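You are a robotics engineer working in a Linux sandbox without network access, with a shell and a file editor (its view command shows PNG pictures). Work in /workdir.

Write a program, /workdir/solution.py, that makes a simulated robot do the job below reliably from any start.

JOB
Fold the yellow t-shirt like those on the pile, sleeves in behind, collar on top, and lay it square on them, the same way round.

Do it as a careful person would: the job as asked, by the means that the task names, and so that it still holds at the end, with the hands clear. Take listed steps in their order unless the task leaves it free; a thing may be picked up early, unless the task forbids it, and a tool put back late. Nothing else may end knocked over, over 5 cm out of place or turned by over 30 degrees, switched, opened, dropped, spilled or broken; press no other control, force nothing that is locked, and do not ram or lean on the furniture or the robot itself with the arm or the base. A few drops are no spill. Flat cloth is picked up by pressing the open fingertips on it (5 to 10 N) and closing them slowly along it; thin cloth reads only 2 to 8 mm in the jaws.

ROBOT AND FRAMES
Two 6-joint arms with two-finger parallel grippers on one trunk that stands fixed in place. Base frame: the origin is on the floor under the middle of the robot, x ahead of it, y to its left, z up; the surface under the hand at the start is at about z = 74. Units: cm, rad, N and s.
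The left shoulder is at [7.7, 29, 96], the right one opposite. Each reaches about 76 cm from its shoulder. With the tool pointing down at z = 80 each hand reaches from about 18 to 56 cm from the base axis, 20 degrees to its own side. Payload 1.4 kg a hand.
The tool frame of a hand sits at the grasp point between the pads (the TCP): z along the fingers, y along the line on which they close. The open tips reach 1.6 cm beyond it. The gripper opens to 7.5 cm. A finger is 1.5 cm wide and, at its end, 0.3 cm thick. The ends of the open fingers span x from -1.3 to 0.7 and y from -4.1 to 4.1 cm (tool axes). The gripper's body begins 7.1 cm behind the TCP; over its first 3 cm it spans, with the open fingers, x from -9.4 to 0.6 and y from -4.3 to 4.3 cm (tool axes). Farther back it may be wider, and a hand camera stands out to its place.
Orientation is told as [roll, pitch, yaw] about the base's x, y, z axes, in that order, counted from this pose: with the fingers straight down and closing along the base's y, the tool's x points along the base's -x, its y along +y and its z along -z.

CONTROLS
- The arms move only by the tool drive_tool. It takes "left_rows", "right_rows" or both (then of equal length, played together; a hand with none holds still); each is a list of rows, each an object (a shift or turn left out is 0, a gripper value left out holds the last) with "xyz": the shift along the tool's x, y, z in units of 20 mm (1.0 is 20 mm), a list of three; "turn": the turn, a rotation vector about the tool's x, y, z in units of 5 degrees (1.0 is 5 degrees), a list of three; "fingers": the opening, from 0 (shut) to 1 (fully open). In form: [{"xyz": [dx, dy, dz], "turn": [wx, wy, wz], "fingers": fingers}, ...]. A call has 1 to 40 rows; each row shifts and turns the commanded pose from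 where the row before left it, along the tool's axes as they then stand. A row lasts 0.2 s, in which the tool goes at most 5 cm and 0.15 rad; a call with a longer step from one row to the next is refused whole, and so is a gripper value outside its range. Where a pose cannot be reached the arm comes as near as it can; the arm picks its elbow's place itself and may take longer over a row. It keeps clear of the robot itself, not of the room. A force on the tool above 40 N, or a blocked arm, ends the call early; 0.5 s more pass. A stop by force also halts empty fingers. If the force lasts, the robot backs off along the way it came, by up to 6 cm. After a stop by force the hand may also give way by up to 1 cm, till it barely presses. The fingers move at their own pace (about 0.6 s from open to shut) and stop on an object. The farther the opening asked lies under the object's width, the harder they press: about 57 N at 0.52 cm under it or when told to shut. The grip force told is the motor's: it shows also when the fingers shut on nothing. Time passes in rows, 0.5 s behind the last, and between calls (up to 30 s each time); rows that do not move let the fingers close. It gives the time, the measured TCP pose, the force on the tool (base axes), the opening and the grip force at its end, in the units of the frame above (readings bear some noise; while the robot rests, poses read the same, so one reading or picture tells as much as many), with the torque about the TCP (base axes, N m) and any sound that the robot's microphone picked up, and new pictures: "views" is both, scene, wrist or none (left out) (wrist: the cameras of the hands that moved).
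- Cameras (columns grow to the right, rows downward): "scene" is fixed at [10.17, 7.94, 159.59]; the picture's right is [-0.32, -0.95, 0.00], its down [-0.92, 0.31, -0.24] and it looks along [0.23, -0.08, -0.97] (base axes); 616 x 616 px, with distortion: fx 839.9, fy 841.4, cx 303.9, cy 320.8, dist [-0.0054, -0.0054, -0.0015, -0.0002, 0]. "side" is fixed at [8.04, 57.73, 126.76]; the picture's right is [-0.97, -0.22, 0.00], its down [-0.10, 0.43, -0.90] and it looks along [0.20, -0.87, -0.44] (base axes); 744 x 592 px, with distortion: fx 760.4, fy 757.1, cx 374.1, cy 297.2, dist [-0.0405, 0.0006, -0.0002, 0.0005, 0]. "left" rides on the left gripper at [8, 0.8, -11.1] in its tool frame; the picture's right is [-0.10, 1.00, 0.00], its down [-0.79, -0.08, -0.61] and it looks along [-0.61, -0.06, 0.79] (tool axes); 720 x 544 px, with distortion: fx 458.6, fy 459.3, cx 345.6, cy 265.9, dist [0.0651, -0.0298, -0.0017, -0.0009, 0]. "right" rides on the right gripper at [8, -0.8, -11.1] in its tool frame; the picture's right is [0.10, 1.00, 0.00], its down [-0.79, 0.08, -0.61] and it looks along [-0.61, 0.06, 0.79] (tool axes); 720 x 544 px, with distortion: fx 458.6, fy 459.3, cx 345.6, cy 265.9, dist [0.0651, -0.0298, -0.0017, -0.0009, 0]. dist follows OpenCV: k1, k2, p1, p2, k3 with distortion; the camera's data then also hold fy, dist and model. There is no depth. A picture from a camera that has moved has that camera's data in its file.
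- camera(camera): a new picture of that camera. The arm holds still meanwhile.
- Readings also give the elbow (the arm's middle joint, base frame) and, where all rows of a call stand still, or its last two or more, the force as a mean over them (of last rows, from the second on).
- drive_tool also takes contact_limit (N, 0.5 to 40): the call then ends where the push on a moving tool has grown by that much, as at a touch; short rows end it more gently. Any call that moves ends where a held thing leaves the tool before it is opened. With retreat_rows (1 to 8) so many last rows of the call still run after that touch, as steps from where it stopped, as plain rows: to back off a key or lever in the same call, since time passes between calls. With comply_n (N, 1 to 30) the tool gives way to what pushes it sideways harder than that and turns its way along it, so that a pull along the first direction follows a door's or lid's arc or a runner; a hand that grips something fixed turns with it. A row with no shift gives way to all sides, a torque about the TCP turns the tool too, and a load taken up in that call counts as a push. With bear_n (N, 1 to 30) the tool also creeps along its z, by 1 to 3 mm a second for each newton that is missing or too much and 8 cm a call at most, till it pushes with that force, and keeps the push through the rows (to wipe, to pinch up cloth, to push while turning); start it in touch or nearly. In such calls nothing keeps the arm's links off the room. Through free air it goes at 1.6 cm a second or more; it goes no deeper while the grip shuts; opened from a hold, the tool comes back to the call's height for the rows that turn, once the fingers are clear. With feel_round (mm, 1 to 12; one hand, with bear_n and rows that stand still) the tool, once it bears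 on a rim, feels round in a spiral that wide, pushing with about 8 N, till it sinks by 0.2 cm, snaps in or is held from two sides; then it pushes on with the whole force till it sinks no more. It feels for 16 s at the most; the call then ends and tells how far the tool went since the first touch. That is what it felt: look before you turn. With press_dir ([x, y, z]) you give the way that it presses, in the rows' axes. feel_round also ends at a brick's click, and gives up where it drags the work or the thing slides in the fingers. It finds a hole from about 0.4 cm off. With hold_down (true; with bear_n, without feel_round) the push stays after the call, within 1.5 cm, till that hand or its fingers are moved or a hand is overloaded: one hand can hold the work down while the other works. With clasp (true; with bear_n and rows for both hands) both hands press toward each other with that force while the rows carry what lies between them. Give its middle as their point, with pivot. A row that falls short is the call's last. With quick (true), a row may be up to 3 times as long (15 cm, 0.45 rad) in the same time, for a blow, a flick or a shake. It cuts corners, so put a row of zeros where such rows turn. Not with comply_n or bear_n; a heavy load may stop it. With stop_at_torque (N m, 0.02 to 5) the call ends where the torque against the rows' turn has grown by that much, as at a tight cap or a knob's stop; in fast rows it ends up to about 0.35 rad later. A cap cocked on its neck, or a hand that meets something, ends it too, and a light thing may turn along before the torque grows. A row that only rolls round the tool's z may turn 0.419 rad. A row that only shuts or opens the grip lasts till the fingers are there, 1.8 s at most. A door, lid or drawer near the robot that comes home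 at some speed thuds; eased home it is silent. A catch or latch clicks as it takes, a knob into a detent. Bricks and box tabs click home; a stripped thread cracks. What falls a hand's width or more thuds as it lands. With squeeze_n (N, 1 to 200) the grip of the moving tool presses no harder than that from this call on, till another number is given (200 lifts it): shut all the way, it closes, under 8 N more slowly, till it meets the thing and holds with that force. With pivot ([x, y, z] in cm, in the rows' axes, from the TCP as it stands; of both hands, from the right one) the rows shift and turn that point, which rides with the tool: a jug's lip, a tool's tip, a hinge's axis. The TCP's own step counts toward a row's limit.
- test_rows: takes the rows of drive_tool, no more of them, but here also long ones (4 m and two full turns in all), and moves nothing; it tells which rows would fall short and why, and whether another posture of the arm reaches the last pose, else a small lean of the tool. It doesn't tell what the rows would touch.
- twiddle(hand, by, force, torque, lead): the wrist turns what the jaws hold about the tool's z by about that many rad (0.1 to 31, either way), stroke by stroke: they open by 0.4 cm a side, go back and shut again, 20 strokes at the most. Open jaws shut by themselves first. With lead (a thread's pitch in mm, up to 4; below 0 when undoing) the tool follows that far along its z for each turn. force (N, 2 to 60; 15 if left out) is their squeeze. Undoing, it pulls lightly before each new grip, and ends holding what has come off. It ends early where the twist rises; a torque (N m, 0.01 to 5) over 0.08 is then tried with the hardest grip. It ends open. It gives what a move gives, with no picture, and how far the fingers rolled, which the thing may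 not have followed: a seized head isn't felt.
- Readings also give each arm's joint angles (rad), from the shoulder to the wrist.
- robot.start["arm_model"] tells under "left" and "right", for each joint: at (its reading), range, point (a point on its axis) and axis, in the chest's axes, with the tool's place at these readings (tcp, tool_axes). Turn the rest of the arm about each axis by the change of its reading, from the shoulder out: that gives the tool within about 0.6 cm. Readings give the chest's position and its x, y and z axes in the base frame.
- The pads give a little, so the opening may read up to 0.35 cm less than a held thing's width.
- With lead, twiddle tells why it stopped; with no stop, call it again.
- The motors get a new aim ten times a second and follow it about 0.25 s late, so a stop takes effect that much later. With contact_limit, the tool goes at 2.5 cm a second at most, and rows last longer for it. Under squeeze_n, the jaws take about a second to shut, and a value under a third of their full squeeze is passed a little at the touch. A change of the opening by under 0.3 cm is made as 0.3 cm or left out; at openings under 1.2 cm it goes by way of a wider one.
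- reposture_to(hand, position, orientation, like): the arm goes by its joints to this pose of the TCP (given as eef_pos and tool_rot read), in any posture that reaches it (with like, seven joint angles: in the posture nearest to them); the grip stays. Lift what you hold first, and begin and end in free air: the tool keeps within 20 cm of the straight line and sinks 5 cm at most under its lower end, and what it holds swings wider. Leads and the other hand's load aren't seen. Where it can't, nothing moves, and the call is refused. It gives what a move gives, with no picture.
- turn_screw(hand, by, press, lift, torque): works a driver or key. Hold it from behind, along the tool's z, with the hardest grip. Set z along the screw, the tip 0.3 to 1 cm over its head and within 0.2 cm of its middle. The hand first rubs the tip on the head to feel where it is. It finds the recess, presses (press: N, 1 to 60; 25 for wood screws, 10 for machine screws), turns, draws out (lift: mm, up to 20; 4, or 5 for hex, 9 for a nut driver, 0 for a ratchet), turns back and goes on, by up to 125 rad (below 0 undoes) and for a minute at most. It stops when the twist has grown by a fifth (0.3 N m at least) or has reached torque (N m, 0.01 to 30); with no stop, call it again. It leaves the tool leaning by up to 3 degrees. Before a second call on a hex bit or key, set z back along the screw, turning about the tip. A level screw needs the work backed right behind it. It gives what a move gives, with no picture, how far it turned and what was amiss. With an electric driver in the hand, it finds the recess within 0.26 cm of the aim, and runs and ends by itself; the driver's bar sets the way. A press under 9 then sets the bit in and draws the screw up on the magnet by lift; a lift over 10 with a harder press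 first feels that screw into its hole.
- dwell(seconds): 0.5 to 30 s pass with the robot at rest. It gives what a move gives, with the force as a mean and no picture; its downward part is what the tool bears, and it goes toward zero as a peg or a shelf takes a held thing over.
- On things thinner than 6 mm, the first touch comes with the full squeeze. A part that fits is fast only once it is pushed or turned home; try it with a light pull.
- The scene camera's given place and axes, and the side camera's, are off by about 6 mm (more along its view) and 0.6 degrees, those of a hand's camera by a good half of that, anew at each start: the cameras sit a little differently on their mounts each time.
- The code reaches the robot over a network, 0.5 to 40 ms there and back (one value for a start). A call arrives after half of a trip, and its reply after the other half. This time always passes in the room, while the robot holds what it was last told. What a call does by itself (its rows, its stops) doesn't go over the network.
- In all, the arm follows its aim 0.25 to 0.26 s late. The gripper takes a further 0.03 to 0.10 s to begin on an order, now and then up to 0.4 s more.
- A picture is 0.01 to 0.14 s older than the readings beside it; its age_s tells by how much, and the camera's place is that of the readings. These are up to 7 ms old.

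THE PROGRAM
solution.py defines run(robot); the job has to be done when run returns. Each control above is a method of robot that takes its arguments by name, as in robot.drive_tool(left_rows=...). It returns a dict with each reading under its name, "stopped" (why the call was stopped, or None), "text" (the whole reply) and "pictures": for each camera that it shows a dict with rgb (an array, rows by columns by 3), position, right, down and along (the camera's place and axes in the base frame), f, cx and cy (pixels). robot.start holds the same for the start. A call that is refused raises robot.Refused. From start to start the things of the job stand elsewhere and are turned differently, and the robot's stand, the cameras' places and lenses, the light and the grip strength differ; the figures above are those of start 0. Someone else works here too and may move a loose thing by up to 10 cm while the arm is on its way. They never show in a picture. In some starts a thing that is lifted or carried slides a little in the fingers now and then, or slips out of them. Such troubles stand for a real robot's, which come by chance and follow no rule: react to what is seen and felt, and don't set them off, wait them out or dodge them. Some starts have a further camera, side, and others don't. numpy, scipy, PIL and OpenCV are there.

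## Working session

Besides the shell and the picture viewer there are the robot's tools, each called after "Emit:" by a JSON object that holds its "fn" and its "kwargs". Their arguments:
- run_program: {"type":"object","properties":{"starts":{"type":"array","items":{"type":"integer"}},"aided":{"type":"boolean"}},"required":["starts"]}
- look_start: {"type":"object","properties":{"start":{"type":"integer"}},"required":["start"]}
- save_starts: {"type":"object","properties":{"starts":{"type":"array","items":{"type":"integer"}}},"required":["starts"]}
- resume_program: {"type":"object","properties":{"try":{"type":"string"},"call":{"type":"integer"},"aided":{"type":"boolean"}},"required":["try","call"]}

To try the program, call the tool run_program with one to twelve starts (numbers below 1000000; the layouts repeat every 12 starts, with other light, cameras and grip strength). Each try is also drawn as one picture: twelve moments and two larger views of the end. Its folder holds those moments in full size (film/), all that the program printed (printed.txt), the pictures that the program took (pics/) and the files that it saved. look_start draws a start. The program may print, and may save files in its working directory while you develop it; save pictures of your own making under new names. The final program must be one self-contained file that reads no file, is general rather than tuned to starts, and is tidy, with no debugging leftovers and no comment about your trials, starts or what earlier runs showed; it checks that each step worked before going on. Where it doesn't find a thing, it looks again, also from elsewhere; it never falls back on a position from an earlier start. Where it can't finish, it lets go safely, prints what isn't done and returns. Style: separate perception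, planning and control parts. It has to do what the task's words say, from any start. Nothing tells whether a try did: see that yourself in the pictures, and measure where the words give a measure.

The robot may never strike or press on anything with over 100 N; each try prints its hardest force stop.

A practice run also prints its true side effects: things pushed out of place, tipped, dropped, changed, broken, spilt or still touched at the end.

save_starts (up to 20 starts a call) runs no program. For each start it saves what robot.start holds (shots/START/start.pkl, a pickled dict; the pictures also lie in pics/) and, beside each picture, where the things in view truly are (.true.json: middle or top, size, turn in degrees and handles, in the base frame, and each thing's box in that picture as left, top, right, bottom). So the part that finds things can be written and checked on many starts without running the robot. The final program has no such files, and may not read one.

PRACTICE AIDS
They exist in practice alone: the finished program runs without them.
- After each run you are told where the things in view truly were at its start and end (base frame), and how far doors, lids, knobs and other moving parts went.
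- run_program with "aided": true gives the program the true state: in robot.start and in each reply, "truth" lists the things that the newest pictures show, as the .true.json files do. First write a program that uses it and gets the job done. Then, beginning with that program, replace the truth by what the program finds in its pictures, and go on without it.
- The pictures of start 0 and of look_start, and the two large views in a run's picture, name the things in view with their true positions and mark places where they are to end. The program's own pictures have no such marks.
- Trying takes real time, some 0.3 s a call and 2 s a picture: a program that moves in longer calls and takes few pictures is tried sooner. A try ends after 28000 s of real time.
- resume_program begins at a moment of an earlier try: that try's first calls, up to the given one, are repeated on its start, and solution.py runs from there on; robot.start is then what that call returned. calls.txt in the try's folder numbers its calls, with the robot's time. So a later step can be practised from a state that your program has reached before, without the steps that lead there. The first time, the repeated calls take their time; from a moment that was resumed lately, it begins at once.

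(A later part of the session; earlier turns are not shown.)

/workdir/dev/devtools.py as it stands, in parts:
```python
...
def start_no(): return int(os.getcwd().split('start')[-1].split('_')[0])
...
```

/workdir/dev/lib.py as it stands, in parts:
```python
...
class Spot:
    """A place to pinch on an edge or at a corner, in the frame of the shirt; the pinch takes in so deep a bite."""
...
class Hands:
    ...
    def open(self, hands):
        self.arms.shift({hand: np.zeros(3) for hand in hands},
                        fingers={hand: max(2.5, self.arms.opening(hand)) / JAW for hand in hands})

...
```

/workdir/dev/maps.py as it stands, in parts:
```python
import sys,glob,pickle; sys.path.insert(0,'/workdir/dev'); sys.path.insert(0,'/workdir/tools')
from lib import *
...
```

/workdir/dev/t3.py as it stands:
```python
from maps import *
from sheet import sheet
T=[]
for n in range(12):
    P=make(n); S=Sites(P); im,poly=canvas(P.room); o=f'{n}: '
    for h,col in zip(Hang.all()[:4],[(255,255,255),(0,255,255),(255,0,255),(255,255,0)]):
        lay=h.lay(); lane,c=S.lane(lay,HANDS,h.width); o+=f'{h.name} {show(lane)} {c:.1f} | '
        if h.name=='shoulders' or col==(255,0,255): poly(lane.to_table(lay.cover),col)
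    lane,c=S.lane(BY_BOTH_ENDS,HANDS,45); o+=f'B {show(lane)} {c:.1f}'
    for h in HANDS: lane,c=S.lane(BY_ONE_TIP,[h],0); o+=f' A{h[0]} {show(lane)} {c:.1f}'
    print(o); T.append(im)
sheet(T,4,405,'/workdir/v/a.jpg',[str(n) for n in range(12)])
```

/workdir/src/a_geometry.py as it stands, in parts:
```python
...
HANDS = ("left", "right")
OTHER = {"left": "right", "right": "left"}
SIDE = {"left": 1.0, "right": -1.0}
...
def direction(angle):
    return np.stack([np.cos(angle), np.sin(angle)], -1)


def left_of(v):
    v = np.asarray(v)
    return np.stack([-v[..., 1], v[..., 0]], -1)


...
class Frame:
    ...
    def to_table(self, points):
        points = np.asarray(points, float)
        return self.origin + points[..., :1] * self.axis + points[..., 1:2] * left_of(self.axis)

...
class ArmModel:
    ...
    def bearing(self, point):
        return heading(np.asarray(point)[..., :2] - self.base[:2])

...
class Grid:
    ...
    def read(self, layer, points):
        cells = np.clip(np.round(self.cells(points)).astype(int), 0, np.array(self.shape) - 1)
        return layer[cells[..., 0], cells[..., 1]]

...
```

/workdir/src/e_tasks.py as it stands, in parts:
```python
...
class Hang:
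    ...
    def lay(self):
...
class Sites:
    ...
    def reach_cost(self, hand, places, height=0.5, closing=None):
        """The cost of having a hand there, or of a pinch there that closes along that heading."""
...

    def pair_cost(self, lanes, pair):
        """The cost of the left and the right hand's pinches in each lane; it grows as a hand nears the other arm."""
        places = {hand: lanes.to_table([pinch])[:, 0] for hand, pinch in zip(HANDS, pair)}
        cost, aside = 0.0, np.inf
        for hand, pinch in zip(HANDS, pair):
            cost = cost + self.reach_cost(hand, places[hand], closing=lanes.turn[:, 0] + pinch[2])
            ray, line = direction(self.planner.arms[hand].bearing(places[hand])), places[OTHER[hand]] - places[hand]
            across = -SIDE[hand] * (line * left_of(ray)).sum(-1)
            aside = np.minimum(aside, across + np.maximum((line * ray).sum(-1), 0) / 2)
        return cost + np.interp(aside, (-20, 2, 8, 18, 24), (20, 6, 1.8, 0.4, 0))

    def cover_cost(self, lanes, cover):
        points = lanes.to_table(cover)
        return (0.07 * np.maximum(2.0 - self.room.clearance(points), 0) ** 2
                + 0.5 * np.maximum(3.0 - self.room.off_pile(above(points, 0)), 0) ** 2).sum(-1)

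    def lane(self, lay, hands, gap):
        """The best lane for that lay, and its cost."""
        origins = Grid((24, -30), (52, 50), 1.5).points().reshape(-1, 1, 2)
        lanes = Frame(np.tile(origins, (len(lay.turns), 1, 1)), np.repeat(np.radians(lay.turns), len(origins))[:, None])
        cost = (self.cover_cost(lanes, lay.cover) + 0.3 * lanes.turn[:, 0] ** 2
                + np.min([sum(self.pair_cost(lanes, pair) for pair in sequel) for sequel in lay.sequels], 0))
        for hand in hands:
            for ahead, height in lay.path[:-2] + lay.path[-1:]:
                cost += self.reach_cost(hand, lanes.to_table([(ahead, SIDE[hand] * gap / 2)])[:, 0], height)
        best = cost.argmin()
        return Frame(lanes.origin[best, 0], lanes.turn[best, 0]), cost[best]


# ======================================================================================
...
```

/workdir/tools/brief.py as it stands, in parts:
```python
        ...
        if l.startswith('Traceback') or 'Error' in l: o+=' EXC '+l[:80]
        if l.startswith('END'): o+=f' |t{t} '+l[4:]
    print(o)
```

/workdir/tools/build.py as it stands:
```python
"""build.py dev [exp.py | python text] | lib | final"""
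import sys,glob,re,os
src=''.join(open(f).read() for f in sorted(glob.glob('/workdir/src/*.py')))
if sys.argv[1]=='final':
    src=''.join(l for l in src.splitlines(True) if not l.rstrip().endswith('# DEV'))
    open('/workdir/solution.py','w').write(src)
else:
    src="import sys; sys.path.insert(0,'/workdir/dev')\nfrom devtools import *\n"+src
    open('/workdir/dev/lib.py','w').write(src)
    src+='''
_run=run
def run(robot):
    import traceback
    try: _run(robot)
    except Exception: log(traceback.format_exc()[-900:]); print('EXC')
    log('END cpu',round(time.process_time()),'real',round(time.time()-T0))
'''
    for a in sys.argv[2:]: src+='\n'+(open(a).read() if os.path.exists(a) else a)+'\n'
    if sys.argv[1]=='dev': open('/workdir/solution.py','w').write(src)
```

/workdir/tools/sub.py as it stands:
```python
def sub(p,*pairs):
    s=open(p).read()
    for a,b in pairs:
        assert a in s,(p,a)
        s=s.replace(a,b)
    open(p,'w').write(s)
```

View /workdir/v/a.jpg

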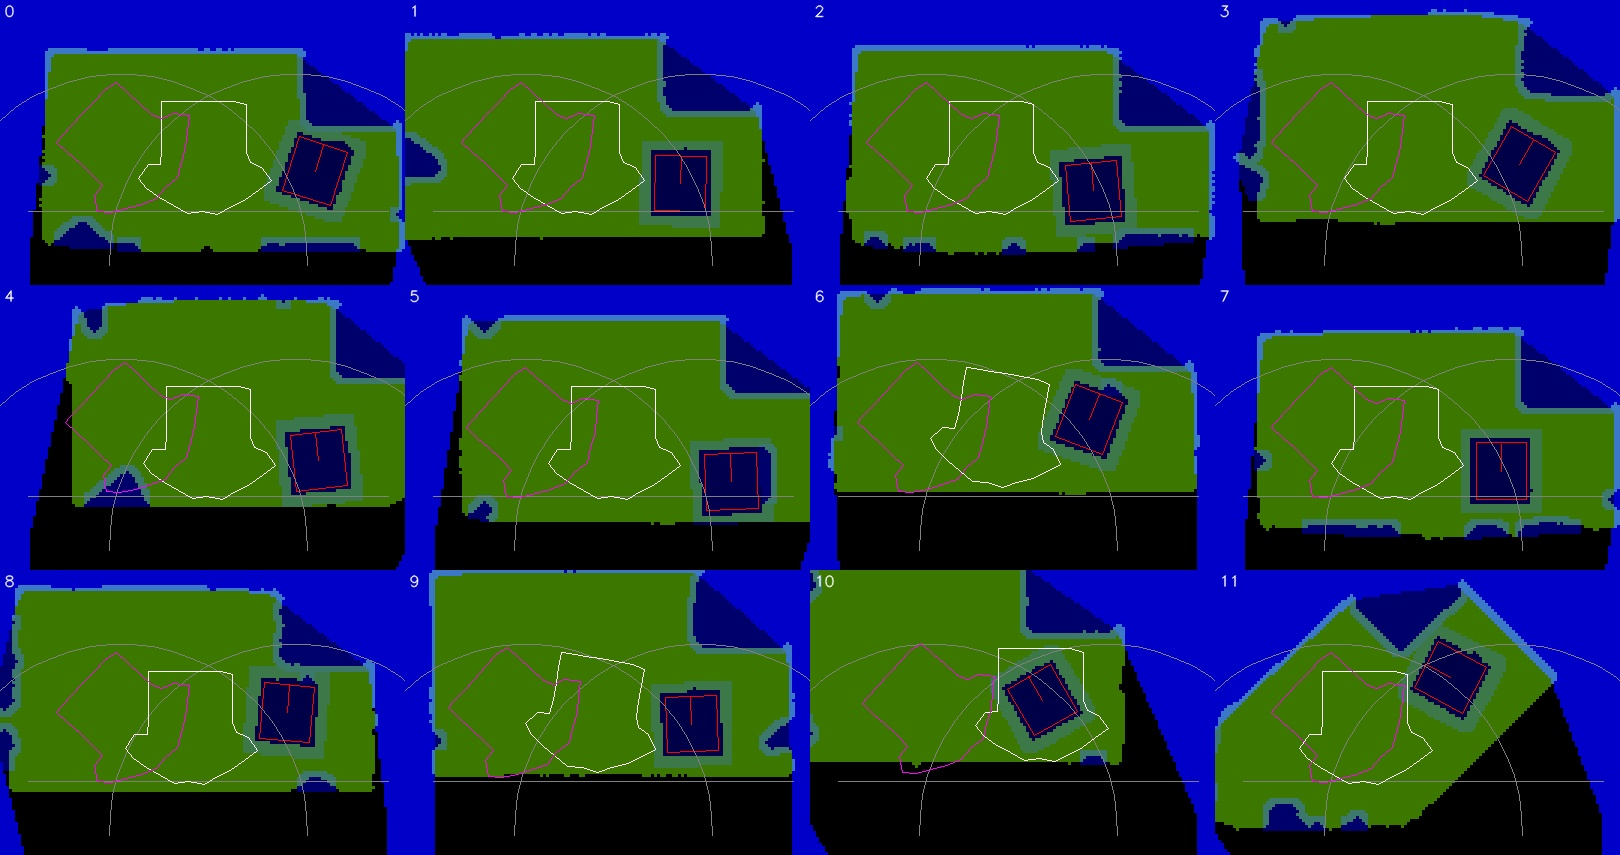

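```bash
cd /workdir && python3 - <<'EOF'
import sys; sys.path.insert(0,'/workdir/tools')
from sub import sub
s=open('/workdir/src/e_tasks.py').read()
a=s.index('    def pair_cost('); b=s.index('    def cover_cost(')
s=s[:a]+'''    def crowding_cost(self, places):
        """Grows as one hand comes near the line along which the other arm reaches out."""
        aside = np.inf
        for hand in HANDS:
            ray, line = direction(self.planner.arms[hand].bearing(places[hand])), places[OTHER[hand]] - places[hand]
            across, beyond = -SIDE[hand] * (line * left_of(ray)).sum(-1), (line * ray).sum(-1)
            aside = np.minimum(aside, across + np.maximum(beyond, 0) / 2)
        return np.interp(aside, (-20, 2, 8, 18, 24), (20, 6, 1.8, 0.4, 0))

    def pair_cost(self, lanes, pair):
        """The cost of the left and the right hand's pinches in each lane."""
        places = {hand: lanes.to_table([pinch])[:, 0] for hand, pinch in zip(HANDS, pair)}
        return self.crowding_cost(places) + sum(self.reach_cost(hand, places[hand], closing=lanes.turn[:, 0] + pinch[2])
                                                for hand, pinch in zip(HANDS, pair))

'''+s[b:]
open('/workdir/src/e_tasks.py','w').write(s)
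sub('/workdir/src/e_tasks.py',
("""        for hand in hands:
            for ahead, height in lay.path[:-2] + lay.path[-1:]:
                cost += self.reach_cost(hand, lanes.to_table([(ahead, SIDE[hand] * gap / 2)])[:, 0], height)
""","""        for ahead, height in lay.path[:-2] + lay.path[-1:]:
            places = {hand: lanes.to_table([(ahead, SIDE[hand] * gap / 2)])[:, 0] for hand in hands}
            cost += sum(self.reach_cost(hand, places[hand], height) for hand in hands)
            if len(hands) > 1:
                cost += 0.5 * self.crowding_cost(places)
"""),
("        points = lanes.to_table(cover)\n","        points = lanes.to_table(np.vstack([cover, (cover[::4] + cover.mean(0)) / 2]))\n"))
EOF
python3 tools/build.py lib && cd dev && sed -i 's/Hang.all()\[:4\],\[(255,255,255),(0,255,255),(255,0,255),(255,255,0)\]/[Hang.all()[i] for i in (0,3,6)],[(255,255,255),(0,255,255),(255,0,255)]/' t3.py && python3 t3.py; cd ..; python3 tools/build.py dev "CFG['steps']=4"; timeout 500 python3 dev/fake.py 0 | cut -c1-170 | grep -v '^t=' | tail -30
```

```text
0: shoulders (28.5,1.5,0) 3.6 | side (25.5,-1.5,0) 7.4 | side (25.5,3.0,0) 7.2 | B (25.5,6.0,0) 0.5 Al (25.5,-12.0,50) 0.5 Ar (25.5,22.5,300) 0.5
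1: shoulders (28.5,12.0,0) 4.5 | side (34.5,33.0,300) 14.2 | side (25.5,7.5,0) 8.3 | B (25.5,16.5,0) 0.6 Al (27.0,33.0,300) 0.6 Ar (25.5,31.5,300) 0.6
2: shoulders (28.5,9.0,0) 4.3 | side (34.5,33.0,300) 14.2 | side (25.5,6.0,0) 7.7 | B (25.5,13.5,0) 0.5 Al (25.5,33.0,300) 0.6 Ar (25.5,22.5,310) 0.6
3: shoulders (28.5,4.5,0) 3.9 | side (25.5,0.0,0) 8.4 | side (25.5,3.0,0) 7.2 | B (27.0,12.0,0) 0.6 Al (33.0,-10.5,60) 0.6 Ar (31.5,21.0,300) 0.6
4: shoulders (28.5,0.0,0) 3.5 | side (25.5,-1.5,0) 7.4 | side (25.5,3.0,0) 7.2 | B (30.0,4.5,350) 0.9 Al (33.0,-10.5,60) 0.6 Ar (31.5,19.5,300) 0.6
5: shoulders (28.5,0.0,0) 3.5 | side (25.5,-1.5,0) 7.4 | side (25.5,3.0,0) 7.2 | B (25.5,0.0,0) 0.4 Al (30.0,-19.5,60) 0.5 Ar (27.0,21.0,300) 0.5
6: shoulders (33.0,9.0,350) 5.3 | side (36.0,34.5,300) 17.3 | side (27.0,9.0,0) 9.5 | B (31.5,18.0,0) 1.1 Al (39.0,-3.0,70) 0.7 Ar (36.0,33.0,290) 0.9
7: shoulders (28.5,9.0,0) 4.2 | side (24.0,4.5,0) 12.9 | side (25.5,4.5,0) 7.5 | B (25.5,13.5,0) 0.5 Al (25.5,33.0,300) 0.6 Ar (25.5,28.5,300) 0.5
8: shoulders (28.5,6.0,0) 3.9 | side (36.0,34.5,300) 14.3 | side (25.5,4.5,0) 7.5 | B (27.0,12.0,0) 0.6 Al (33.0,-6.0,60) 0.6 Ar (31.5,27.0,300) 0.6
9: shoulders (31.5,6.0,10) 5.3 | side (36.0,34.5,300) 18.7 | side (28.5,6.0,0) 8.9 | B (31.5,13.5,0) 1.1 Al (40.5,-7.5,70) 0.7 Ar (37.5,28.5,290) 0.8
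10: shoulders (34.5,22.5,350) 11.6 | side (37.5,37.5,300) 42.3 | side (31.5,30.0,340) 24.6 | B (34.5,34.5,350) 7.5 Al (42.0,9.0,80) 1.0 Ar (40.5,36.0,310) 14.9
11: shoulders (28.5,19.5,0) 5.7 | side (33.0,37.5,300) 18.7 | side (24.0,18.0,0) 12.3 | B (25.5,31.5,0) 1.5 Al (25.5,40.5,300) 0.6 Ar (25.5,33.0,290) 0.7
  SURVEY 1 area 286 t 2.9 cpu 2 real 1
  used slllllrrrrr {'left': array([ 0., -0.,  0.,  0., -0., -0.,  0., -0.,  0.]), 'right': array([-0., -0.,  0., -0., -0., -0.,  0., -0.,  0.]), 'scene': array([-0., -0.,
  T [[34.4, -6.0, 75.7], [33.4, -3.0, 74.1], [39.1, -2.1, 74.1], [28.6, 7.7, 74.1]] [40.2, 3.3, 74.4] 0.23 80.1
  SURVEY 2 area 507 t 68.4 cpu 11 real 8
  PILE (40.2,-41.4,359) size [21.1 29.4] h1.0 fill 0.82 stray 0.6
STEP spread t 68.4 call 78
  T [[34.4, -6.0, 75.7], [33.4, -3.0, 74.1], [39.1, -2.1, 74.1], [28.6, 7.7, 74.1]] [40.2, 3.3, 74.4] 0.23 80.1
  SURVEY 3 area 286 t 71.5 cpu 11 real 8
  pinch {'left': (array([27.5,  3.7]), 0.0, array([0., 0.]))} 0.0
  close left [ 0.  -0.6] 0.43
  HELD [0.3] 0.0
  LAY one tip (27.0,-13.5,60)
STEP spread t 93.9 call 94
  T [[34.4, -6.0, 75.7], [33.4, -3.0, 74.1], [39.1, -2.1, 74.1], [28.6, 7.7, 74.1]] [40.2, 3.3, 74.4] 0.23 80.1
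  SURVEY 4 area 296 t 98.0 cpu 13 real 10
  pinch {'left': (array([38.2,  9. ]), 0.0, array([0., 0.]))} 0.0
  close left [ 0.  -0.3] 0.69
  HELD [0.3] 0.0
  LAY one tip (27.0,-13.5,60)
STEP spread t 119.0 call 110
  T [[34.4, -6.0, 75.7], [33.4, -3.0, 74.1], [39.1, -2.1, 74.1], [28.6, 7.7, 74.1]] [40.2, 3.3, 74.4] 0.23 80.1
  SURVEY 5 area 296 t 123.1 cpu 15 real 12
  ENDS 12.9 0.5
  pinch {'left': (array([38.2,  9. ]), 0.0, array([0., 0.]))} 0.0
  close left [ 0.  -0.3] 0.69
  HELD [0.3] 0.0
  LAY one tip (27.0,-13.5,60)
STEP spread t 144.1 call 126
END cpu 16 real 13
done 12.842795848846436
```

```bash
cd /workdir && cat > exp/p1.py <<'EOF'
CFG['max_t']=620
SHOULDER=[SHOULDER,Spot((14.4,12.9),(0.86,0.5),strictness=2.0),Spot((12.9,15.0),(0.81,0.59),strictness=2.0)][start_no()%3]
EOF
python3 tools/build.py dev exp/p1.py
```

```text
(no output)
```

Emit:
{"fn": "run_program", "kwargs": {"starts": [0,1,2,3,4,5,6,7,8,9,10,11], "aided": true}}

```text
start 0: the program ran to its end; ended at 623 s after 387 calls; force stops 0; side effects: none; picture: runs/052_start0/film.png
truly, at the start (base frame, cm): yellow t-shirt middle [37.7, 0.4, 76.2], its own corners (two of the hem, then the upper outer ends) [[34.4, -6.0, 75.7], [33.4, -3.0, 74.1], [39.1, -2.1, 74.1], [28.6, 7.7, 74.1]], the middle of its top edge [40.2, 3.3, 74.4], 23% lying open; folded red t-shirt middle [37.9, -35.3, 79.1], turned -109.0 degrees; folded white t-shirt middle [37.4, -36.0, 77.0], turned -108.0 degrees; folded blue t-shirt middle [38.0, -35.6, 75.0], turned -110.0 degrees
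truly, at the end (base frame, cm): yellow t-shirt middle [37.0, 0.3, 75.1], its own corners (two of the hem, then the upper outer ends) [[57.4, -8.1, 74.2], [51.2, 5.7, 74.2], [23.1, 3.2, 74.1], [29.6, -17.2, 75.4]], the middle of its top edge [32.4, 4.8, 76.6], 60% lying open; folded red t-shirt middle [37.9, -35.3, 79.1], turned -109.0 degrees; folded white t-shirt middle [37.4, -36.0, 77.0], turned -108.0 degrees; folded blue t-shirt middle [38.0, -35.6, 75.0], turned -110.0 degrees

start 1: the program ran to its end; ended at 647 s after 467 calls; force stops 0; side effects: none; picture: runs/052_start1/film.png
truly, at the start (base frame, cm): yellow t-shirt middle [38.3, 8.4, 76.2], its own corners (two of the hem, then the upper outer ends) [[33.2, 3.2, 75.7], [33.1, 6.4, 74.1], [38.9, 5.5, 74.1], [31.7, 18.0, 74.1]], the middle of its top edge [41.5, 10.4, 74.4], 23% lying open; folded red t-shirt middle [33.9, -22.0, 79.1], turned -93.0 degrees; folded white t-shirt middle [33.8, -22.7, 77.0], turned -92.0 degrees; folded blue t-shirt middle [34.3, -22.1, 75.0], turned -95.0 degrees
truly, at the end (base frame, cm): yellow t-shirt middle [38.7, 10.4, 75.3], its own corners (two of the hem, then the upper outer ends) [[35.5, 2.4, 75.9], [55.7, 2.5, 74.2], [39.6, -7.7, 75.0], [26.9, 32.6, 75.1]], the middle of its top edge [40.7, 12.9, 76.2], 43% lying open

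start 2: the program ran to its end; ended at 632 s after 431 calls; force stops 0; side effects: none; picture: runs/052_start2/film.png
truly, at the start (base frame, cm): yellow t-shirt middle [36.7, 1.5, 76.2], its own corners (two of the hem, then the upper outer ends) [[32.2, -4.2, 75.7], [31.8, -1.0, 74.1], [37.6, -1.3, 74.1], [29.4, 10.5, 74.1]], the middle of its top edge [39.8, 3.7, 74.4], 23% lying open; folded red t-shirt middle [31.5, -24.2, 79.1], turned -86.0 degrees; folded white t-shirt middle [31.4, -24.6, 77.0], turned -85.0 degrees; folded blue t-shirt middle [32.0, -24.2, 75.0], turned -88.0 degrees
truly, at the end (base frame, cm): yellow t-shirt middle [43.0, 6.5, 74.5], its own corners (two of the hem, then the upper outer ends) [[24.9, 19.9, 74.2], [46.9, 28.1, 75.9], [66.0, 7.1, 74.4], [28.2, -11.3, 74.8]], the middle of its top edge [50.3, -8.8, 74.2], 92% lying open; folded red t-shirt middle [31.5, -24.2, 79.1], turned -86.0 degrees; folded blue t-shirt middle [32.0, -24.2, 75.0], turned -88.0 degrees; folded white t-shirt middle [31.4, -24.6, 77.0], turned -85.0 degrees

start 3: the program ran to its end; ended at 628 s after 411 calls; force stops 0; side effects: given tee is still touched; picture: runs/052_start3/film.png
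truly, at the start (base frame, cm): yellow t-shirt middle [43.5, 0.5, 76.2], its own corners (two of the hem, then the upper outer ends) [[36.8, -2.3, 75.7], [38.0, 0.7, 74.1], [43.0, -2.4, 74.1], [41.3, 11.9, 74.1]], the middle of its top edge [47.3, 1.0, 74.4], 23% lying open; folded red t-shirt middle [40.1, -31.5, 79.1], turned -122.0 degrees; folded white t-shirt middle [39.2, -32.0, 77.0], turned -120.0 degrees; folded blue t-shirt middle [39.9, -31.6, 75.0], turned -123.0 degrees
truly, at the end (base frame, cm): yellow t-shirt middle [37.8, 5.8, 75.0], its own corners (two of the hem, then the upper outer ends) [[53.2, 8.6, 74.2], [50.2, -13.8, 75.2], [26.5, -4.4, 75.1], [41.4, 23.4, 74.8]], the middle of its top edge [24.0, 13.9, 79.9], 80% lying open; folded red t-shirt middle [40.1, -31.5, 79.1], turned -122.0 degrees; folded white t-shirt middle [39.2, -32.0, 77.0], turned -120.0 degrees; folded blue t-shirt middle [39.9, -31.6, 75.0], turned -123.0 degrees

start 4: the program ran to its end; ended at 630 s after 436 calls; force stops 0; side effects: none; picture: runs/052_start4/film.png
truly, at the start (base frame, cm): yellow t-shirt middle [45.9, -14.9, 76.2], its own corners (two of the hem, then the upper outer ends) [[39.6, -18.5, 75.7], [40.5, -15.4, 74.1], [45.8, -17.8, 74.1], [42.4, -3.8, 74.1]], the middle of its top edge [49.6, -14.0, 74.4], 23% lying open; folded red t-shirt middle [36.3, -36.4, 79.1], turned -85.0 degrees; folded white t-shirt middle [36.2, -36.8, 77.0], turned -84.0 degrees; folded blue t-shirt middle [36.8, -36.3, 75.0], turned -87.0 degrees
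truly, at the end (base frame, cm): yellow t-shirt middle [42.6, -0.2, 74.5], its own corners (two of the hem, then the upper outer ends) [[61.3, 12.0, 74.2], [60.3, -11.5, 74.2], [33.4, -21.4, 74.5], [36.0, 18.6, 74.8]], the middle of its top edge [26.7, 0.3, 74.2], 90% lying open; folded red t-shirt middle [36.3, -36.4, 79.1], turned -85.0 degrees; folded white t-shirt middle [36.2, -36.8, 77.0], turned -84.0 degrees; folded blue t-shirt middle [36.8, -36.3, 75.0], turned -87.0 degrees

start 5: the program ran to its end; ended at 643 s after 418 calls; force stops 1, the hardest at 40 N; side effects: none; picture: runs/052_start5/film.png
truly, at the start (base frame, cm): yellow t-shirt middle [38.1, -11.4, 76.2], its own corners (two of the hem, then the upper outer ends) [[31.6, -14.7, 75.7], [32.6, -11.6, 74.1], [37.8, -14.3, 74.1], [35.1, -0.2, 74.1]], the middle of its top edge [41.9, -10.6, 74.4], 24% lying open; folded red t-shirt middle [29.7, -39.1, 79.1], turned -88.0 degrees; folded white t-shirt middle [29.7, -39.6, 77.0], turned -87.0 degrees; folded blue t-shirt middle [30.2, -39.1, 75.0], turned -90.0 degrees
truly, at the end (base frame, cm): yellow t-shirt middle [42.6, 0.7, 74.6], its own corners (two of the hem, then the upper outer ends) [[62.0, 13.7, 74.2], [61.7, -12.3, 74.2], [32.8, -19.3, 74.2], [33.5, 21.5, 74.5]], the middle of its top edge [34.4, -0.6, 74.9], 83% lying open; folded red t-shirt middle [29.7, -39.1, 79.1], turned -88.0 degrees; folded white t-shirt middle [29.7, -39.6, 77.0], turned -87.0 degrees; folded blue t-shirt middle [30.2, -39.1, 75.0], turned -90.0 degrees

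start 6: the program ran to its end; ended at 647 s after 434 calls; force stops 0; side effects: none; picture: runs/052_start6/film.png
truly, at the start (base frame, cm): yellow t-shirt middle [45.7, -0.8, 76.2], its own corners (two of the hem, then the upper outer ends) [[38.6, -2.6, 75.7], [40.2, 0.2, 74.1], [44.8, -3.5, 74.1], [45.1, 10.9, 74.1]], the middle of its top edge [49.5, -0.8, 74.4], 23% lying open; folded red t-shirt middle [50.0, -23.7, 79.1], turned -111.0 degrees; folded white t-shirt middle [49.4, -24.3, 77.0], turned -110.0 degrees; folded blue t-shirt middle [50.0, -24.0, 75.0], turned -113.0 degrees
truly, at the end (base frame, cm): yellow t-shirt middle [47.5, 8.9, 74.6], its own corners (two of the hem, then the upper outer ends) [[68.8, 16.2, 75.2], [65.4, -4.0, 76.0], [39.4, 9.3, 75.6], [43.8, 24.2, 74.1]], the middle of its top edge [30.4, 11.1, 74.2], 75% lying open; folded red t-shirt middle [50.0, -23.7, 79.1], turned -111.0 degrees; folded white t-shirt middle [49.4, -24.3, 77.0], turned -110.0 degrees; folded blue t-shirt middle [50.0, -24.0, 75.0], turned -113.0 degrees

start 7: the program ran to its end; ended at 622 s after 409 calls; force stops 0; side effects: none; picture: runs/052_start7/film.png
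truly, at the start (base frame, cm): yellow t-shirt middle [30.5, -6.0, 76.2], its own corners (two of the hem, then the upper outer ends) [[24.7, -10.3, 75.7], [25.1, -7.1, 74.1], [30.7, -8.8, 74.1], [25.7, 4.6, 74.1]], the middle of its top edge [34.1, -4.5, 74.4], 23% lying open; folded red t-shirt middle [32.5, -25.4, 79.1], turned -91.0 degrees; folded white t-shirt middle [32.5, -26.1, 77.0], turned -90.0 degrees; folded blue t-shirt middle [33.0, -25.5, 75.0], turned -93.0 degrees
truly, at the end (base frame, cm): yellow t-shirt middle [31.8, 9.9, 75.7], its own corners (two of the hem, then the upper outer ends) [[36.1, 16.4, 74.7], [24.6, 26.5, 74.8], [38.7, 7.0, 77.7], [34.7, -6.6, 75.0]], the middle of its top edge [40.3, 2.4, 74.8], 39% lying open

start 8: the program ran to its end; ended at 651 s after 423 calls; force stops 0; side effects: none; picture: runs/052_start8/film.png
truly, at the start (base frame, cm): yellow t-shirt middle [40.1, 8.4, 76.2], its own corners (two of the hem, then the upper outer ends) [[35.5, 2.8, 75.7], [35.2, 5.9, 74.1], [41.0, 5.6, 74.1], [32.8, 17.4, 74.1]], the middle of its top edge [43.2, 10.6, 74.4], 23% lying open; folded red t-shirt middle [47.6, -25.7, 79.1], turned -97.0 degrees; folded white t-shirt middle [47.4, -26.4, 77.0], turned -96.0 degrees; folded blue t-shirt middle [47.9, -25.8, 75.0], turned -99.0 degrees
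truly, at the end (base frame, cm): yellow t-shirt middle [43.8, 15.5, 75.3], its own corners (two of the hem, then the upper outer ends) [[36.9, 8.5, 74.2], [33.3, -5.8, 75.2], [43.5, 12.0, 74.8], [49.9, 36.5, 74.6]], the middle of its top edge [53.0, 23.1, 74.2], 50% lying open; folded red t-shirt middle [47.6, -25.7, 79.1], turned -97.0 degrees; folded white t-shirt middle [47.4, -26.4, 77.0], turned -96.0 degrees; folded blue t-shirt middle [47.9, -25.8, 75.0], turned -99.0 degrees; twine spool middle [45.8, -69.5, 77.7], turned -90.0 degrees

start 9: the program ran to its end; ended at 628 s after 435 calls; force stops 0; side effects: none; picture: runs/052_start9/film.png
truly, at the start (base frame, cm): yellow t-shirt middle [52.8, 6.5, 76.2], its own corners (two of the hem, then the upper outer ends) [[46.9, 2.3, 75.7], [47.4, 5.4, 74.1], [53.0, 3.6, 74.1], [48.2, 17.1, 74.1]], the middle of its top edge [56.4, 7.8, 74.4], 23% lying open; folded red t-shirt middle [43.4, -25.6, 79.1], turned -90.0 degrees; folded white t-shirt middle [43.4, -26.3, 77.0], turned -89.0 degrees; folded blue t-shirt middle [43.9, -25.7, 75.0], turned -91.0 degrees
truly, at the end (base frame, cm): yellow t-shirt middle [42.2, 6.9, 74.4], its own corners (two of the hem, then the upper outer ends) [[48.7, -16.7, 74.2], [27.4, -5.5, 75.5], [27.4, 25.3, 74.8], [65.1, 7.4, 74.4]], the middle of its top edge [48.2, 23.1, 74.3], 91% lying open; folded red t-shirt middle [43.4, -25.6, 79.1], turned -90.0 degrees; folded white t-shirt middle [43.4, -26.3, 77.0], turned -89.0 degrees; folded blue t-shirt middle [43.9, -25.7, 75.0], turned -91.0 degrees

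start 10: the program ran to its end; ended at 638 s after 440 calls; force stops 0; side effects: none; picture: runs/052_start10/film.png
truly, at the start (base frame, cm): yellow t-shirt middle [50.9, 33.1, 76.2], its own corners (two of the hem, then the upper outer ends) [[45.5, 28.3, 75.7], [45.7, 31.5, 74.1], [51.4, 30.3, 74.1], [45.0, 43.2, 74.1]], the middle of its top edge [54.3, 34.9, 74.4], 23% lying open; folded red t-shirt middle [51.7, -7.2, 79.1], turned -61.0 degrees; folded white t-shirt middle [51.8, -8.0, 77.0], turned -60.0 degrees; folded blue t-shirt middle [52.0, -7.1, 75.0], turned -63.0 degrees
truly, at the end (base frame, cm): yellow t-shirt middle [40.1, 35.9, 74.8], its own corners (two of the hem, then the upper outer ends) [[29.9, 13.3, 74.5], [52.2, 24.8, 74.2], [48.4, 51.3, 74.9], [50.1, 29.2, 74.6]], the middle of its top edge [42.0, 50.2, 74.2], 51% lying open; folded red t-shirt middle [51.7, -7.2, 79.1], turned -61.0 degrees; folded white t-shirt middle [51.8, -8.0, 77.0], turned -60.0 degrees; folded blue t-shirt middle [52.0, -7.1, 75.0], turned -63.0 degrees

start 11: the program ran to its end; ended at 636 s after 403 calls; force stops 0; side effects: none; picture: runs/052_start11/film.png
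truly, at the start (base frame, cm): yellow t-shirt middle [30.7, 9.6, 76.2], its own corners (two of the hem, then the upper outer ends) [[27.5, 3.1, 75.7], [26.5, 6.1, 74.1], [32.2, 7.2, 74.1], [21.5, 16.7, 74.1]], the middle of its top edge [33.2, 12.5, 74.4], 24% lying open; folded red t-shirt middle [59.1, -8.7, 79.1], turned -27.0 degrees; folded white t-shirt middle [59.3, -8.9, 77.0], turned -26.0 degrees; folded blue t-shirt middle [59.0, -8.1, 75.0], turned -29.0 degrees
truly, at the end (base frame, cm): yellow t-shirt middle [36.4, 20.2, 75.2], its own corners (two of the hem, then the upper outer ends) [[39.8, 0.2, 74.2], [38.7, 13.4, 78.1], [26.5, 41.3, 75.2], [49.4, 7.8, 75.6]], the middle of its top edge [41.1, 24.2, 74.7], 48% lying open
```

```bash
cd /workdir; python3 tools/brief.py 052; W=150 S=62 K=2: python3 tools/tops.py 052 0 1 2 3 4 5
```

```text
0: AA |t137.8  34.6 0.1A |t166.5  33.8 0.1A |t195.1  34.1 0.5BAA |t293.2  29.9 0.1A |t322.6  34.8 0.1A |t352.6  32.8 0.1BAA |t451.9  32.8 0.2A |t479.8  31.8 0.2A |t513.1  31.8 0.2A |t542.1  34.4 0.2BS@364 |t623.4 cpu 51 real 1749
1: AA |t144.0  38.1 0.2B~CHS@230[0.80@262]S@273[0.34@305]fff half@379 P@404 !the shirt is not folded neatly! AA |t647.2 cpu 62 real 1471
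2: AA |t129.2  36.8 0.2BC~~C~~S@212[2.04@235]S@242[1.86@267]CCACs@381h |t632.4 cpu 59 real 1696
3: AA |t139.1  38.6 0.1BS@139[0.42@167]HS@192[2.11@212]AA |t352.1  32.4 0.1A |t380.0  30.0 0.1A |t408.4  35.9 0.1BCHHS@385~ |t628.4 cpu 60 real 1587
4: AA |t145.1  34.2 0.2A |t191.5  32.8 0.3A |t228.4  39.4 0.4BS@201[0.21@232]f~fff !the sides are not folded in neatly! S@335[2.33@362]C~S@397 |t629.7 cpu 57 real 1368
5: AA |t134.3  31.1 0.1A |t163.7  35.3 0.1A |t192.7  38.5 0.1BCS@189[0.30@230]ffff half@286 P@303~~ !a move ended early: stopped in row 18 (l! AA |t565.2  36.8 0.1BS@395 |t643.4 cpu 54 real 1756
6: AA |t136.9  37.6 0.4BS@137 !the shirt slipped out of the fingers! S@176[0.54@198]ffff !the sides are not folded in neatly! AA |t413.1  35.2 0.1A |t440.1  37.4 0.1BS@330~[0.89@373]S@376[0.99@396]S@399[0.31@420]f |t647.2 cpu 55 real 1581
7: AA |t136.2  34.1 0.1AC !no safe way for the arms! CAA |t319.4  35.5 0.0A |t349.1  33.0 0.1A |t384.8  32.7 0.0BAA |t487.0  32.4 0.2A |t518.5  29.4 0.1A |t549.1  34.9 0.1BA |t621.7 cpu 60 real 1643
8: AA |t132.6  33.9 0.1A |t161.4  31.7 0.1A |t190.0  35.0 0.1BAA |t298.9  37.5 0.1B !a move ended early: stopped in row 9 (le! AACS@276~[1.74@303]HS@328[1.84@353]S@356[1.97@375]CA |t651.2 cpu 61 real 1756
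9: AA |t138.2  33.7 0.1A |t168.0  35.5 0.0BC~ !no safe way for the arms! s@196hC !no safe way for the arms! AA |t515.5  35.6 0.1B~C |t627.5 cpu 60 real 1440
10: AA |t138.4  30.8 0.2As@126s@153s@193s@233s@272s@312AA |t584.5  35.9 0.2B |t637.7 cpu 65 real 1333
11: AA |t136.0  39.5 0.1BCHHH~H~CAA |t518.0  38.3 0.1BCA |t635.8 cpu 58 real 1646
```

View /workdir/v/a.jpg

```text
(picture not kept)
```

```bash
cd /workdir && sed -i "s/l.startswith('END')/l.startswith('END ')/" tools/brief.py && cat tools/pick.py && python3 tools/pick.py 6 320 52 052_0:03 052_0:04 052_0:05 052_0:06 052_0:07 052_0:08 052_0:09 052_0:10 052_0:11 052_0:12 052_0:13 052_0:14 052_7:03 052_7:04 052_7:05 052_7:06 052_7:07 052_7:08 052_8:03 052_8:04 052_8:05 052_8:06 052_8:07 052_8:08; sed -n '/STEP spread/,$p' runs/052_start0/log.txt | head -48 | cut -c1-200
```

```text
"""pick.py cols width size run_start:no ..."""
import sys,glob; sys.path.insert(0,'/workdir/tools')
from tops import *
T=[];L=[]
for a in sys.argv[4:]:
    r,k=a.split(':'); r=r if '_' in r else r+'_start*'; r=r.replace('_','_start') if 'start' not in r else r
    o,lab=render(glob.glob(f'/workdir/runs/{r}/top{int(k):02d}.pkl')[0],float(sys.argv[3])); T.append(o); L.append(a+' '+lab)
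sheet(T,int(sys.argv[1]),int(sys.argv[2]),'/workdir/v/a.jpg',L)
STEP spread t 80.1 call 78
t=84.4 (5s) r:[ 28. -43.8 100.5] e[-0.  0.2 0.5] 2.0d F[ 2. -1. 1.] w7.5  
  T [[34.4, -6.0, 75.7], [33.4, -3.0, 74.1], [39.1, -2.1, 74.1], [28.6, 7.7, 74.1]] [40.2, 3.3, 74.4] 0.23 80.1
  SURVEY 3 area 272 t 84.4 cpu 10 real 82
  pinch {'left': (array([28.3,  2.9]), 0.0, array([-3.,  5.]))} 0.01
t=89.6 (4s) l:[26.  2. 80.1] e[-0.5 0.1 0.5] 1.7d F[-3. 3. -0.] w4.2  
t=90.3 (1s) l:[26.1 1.8 80. ] e[-0.3 -0.1 0.4] 1.3d F[ 0. -1. 1.] w4.2  
  close left [ 0.1 -0.1] 0.73
t=91.8 (2s) l:[26.3 1.9 77.3] e[-0.4 -0.2 0.5] 1.4d F[-2. 1. 0.] w4.2  
t=95.9 (13s) l:[27.9 2.9 74.4] e[-0.6 -0.3 0. ] 1.8d F[-2. -1. 7.] w0.31  
  HELD [0.31] 0.0
  LAY one tip (25.5,-12.0,50)
t=100.5 (29s) l:[ 53.3 21.7 118.2] e[-0.2 0. -0.7] 2.0d F[-2. 1. -3.] w0.31  
t=105.8 (29s) l:[ 26.7 -12.  75.7] e[0.7 0. 0.1] 1.3d F[-1. 4. 1.] w0.31  
t=106.7 (5s) l:[ 26.8 -12.1 75.7] e[ 0.7 -0.1 0.1] 0.9d F[1. 0. 1.] w2.52  
t=109.0 (9s) l:[ 24.8 -15.  81.4] e[ 0.6 -0.2 -0.4] 1.6d F[-1. -1. -2.] w2.52  
STEP spread t 109.0 call 94
t=113.8 (3s) l:[28.1 44.3 99.8] e[ 0.1 0.3 -0.2] 1.6d F[-2. -1. -1.] w7.45  
  T [[48.0, 0.1, 76.2], [46.2, 14.5, 74.3], [47.6, 11.1, 74.1], [24.3, -9.3, 74.2]] [44.3, -3.4, 74.2] 0.34 78.7
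  SURVEY 4 area 385 t 113.8 cpu 12 real 177
  pinch {'left': (array([50. ,  8.7]), 0.0, array([0., 0.]))} 0.08
t=118.5 (4s) l:[52.3 8.9 79.8] e[ 0.3 -0.1 0.3] 1.4d F[-3. 3. -1.] w4.15  
t=119.2 (0s) l:[52.4 8.8 80. ] e[ 0.3 -0.1 0.5] 1.6d F[-4. 2. 0.] w4.15  
  close left [0.  0.4] 0.26
t=120.7 (3s) l:[52.  8.9 77.4] e[ 0.3 -0.  0.6] 0.6d F[-3. 1. 0.] w4.15  
t=124.8 (18s) l:[50.8 8.7 74.1] e[ 1.2 -0. -0. ] 2.0d F[ 5. -2. 8.] w0.32  
  HELD [0.32] 0.0
  LAY one tip (25.5,-12.0,50)
t=129.2 (21s) l:[ 53.6 21.7 119.4] e[-0.2 0. -0.6] 1.9d F[-2. 1. -2.] w0.31  
t=134.6 (29s) l:[ 26.3 -12.  75. ] e[ 0.6 -0. -0.4] 1.6d F[-1. 4. 2.] w0.31  
t=135.6 (5s) l:[ 26.3 -12.  74.9] e[ 0.5 -0. -0.4] 1.4d F[ 0. -0. 2.] w2.52  
t=137.8 (9s) l:[ 24.3 -15.1 80.6] e[ 0.4 -0.2 -0.6] 1.6d F[ 1. -0. -2.] w2.52  
STEP spread t 137.8 call 110
t=142.5 (3s) l:[27.7 44.4 99.4] e[-0.3 0.4 -0.5] 1.6d F[-1. -0. -2.] w7.5  
  T [[50.4, 17.2, 74.4], [48.9, 5.3, 74.9], [28.4, -10.4, 77.3], [50.8, 3.7, 75.7]] [35.8, -8.4, 76.2] 0.34 79.3
  SURVEY 5 area 392 t 142.5 cpu 13 real 269
  ENDS 34.6 0.1
  pinch {'left': (array([48.4, 14.5]), 0.0, array([0., 0.]))} 0.01
t=147.0 (5s) l:[49.3 16.2 79.7] e[-0.2 -0.1 0.2] 1.2d F[-4. 1. -0.] w4.2  
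t=147.8 (0s) l:[49.4 16.1 79.7] e[-0.2 -0.1 0.2] 1.2d F[-4. 2. 0.] w4.2  
  close left [-0.4  0.1] 0.49
t=149.2 (2s) l:[49.9 16.2 77.4] e[-0.3 -0.1 0.3] 1.2d F[-4. 1. 0.] w4.2  
t=153.6 (10s) l:[49.6 15.2 73.9] e[ 0.7 0.7 -0. ] 2.0d F[5. 1. 9.] w0.2  
  HELD [0.2] 0.0
  LAY one tip (25.5,-12.0,50)
t=157.9 (20s) l:[ 52.9 21.7 118.7] e[-0.4 -0. -0.6] 2.0d F[ 0. -0. -1.] w0.2  
t=163.2 (23s) l:[ 26.3 -11.6 75.5] e[0.6 0.3 0. ] 1.5d F[-2. 4. 1.] w0.2  
t=164.2 (4s) l:[ 26.4 -11.7 75.5] e[ 0.7 0.2 -0. ] 1.2d F[-2. 4. 1.] w2.52  
```

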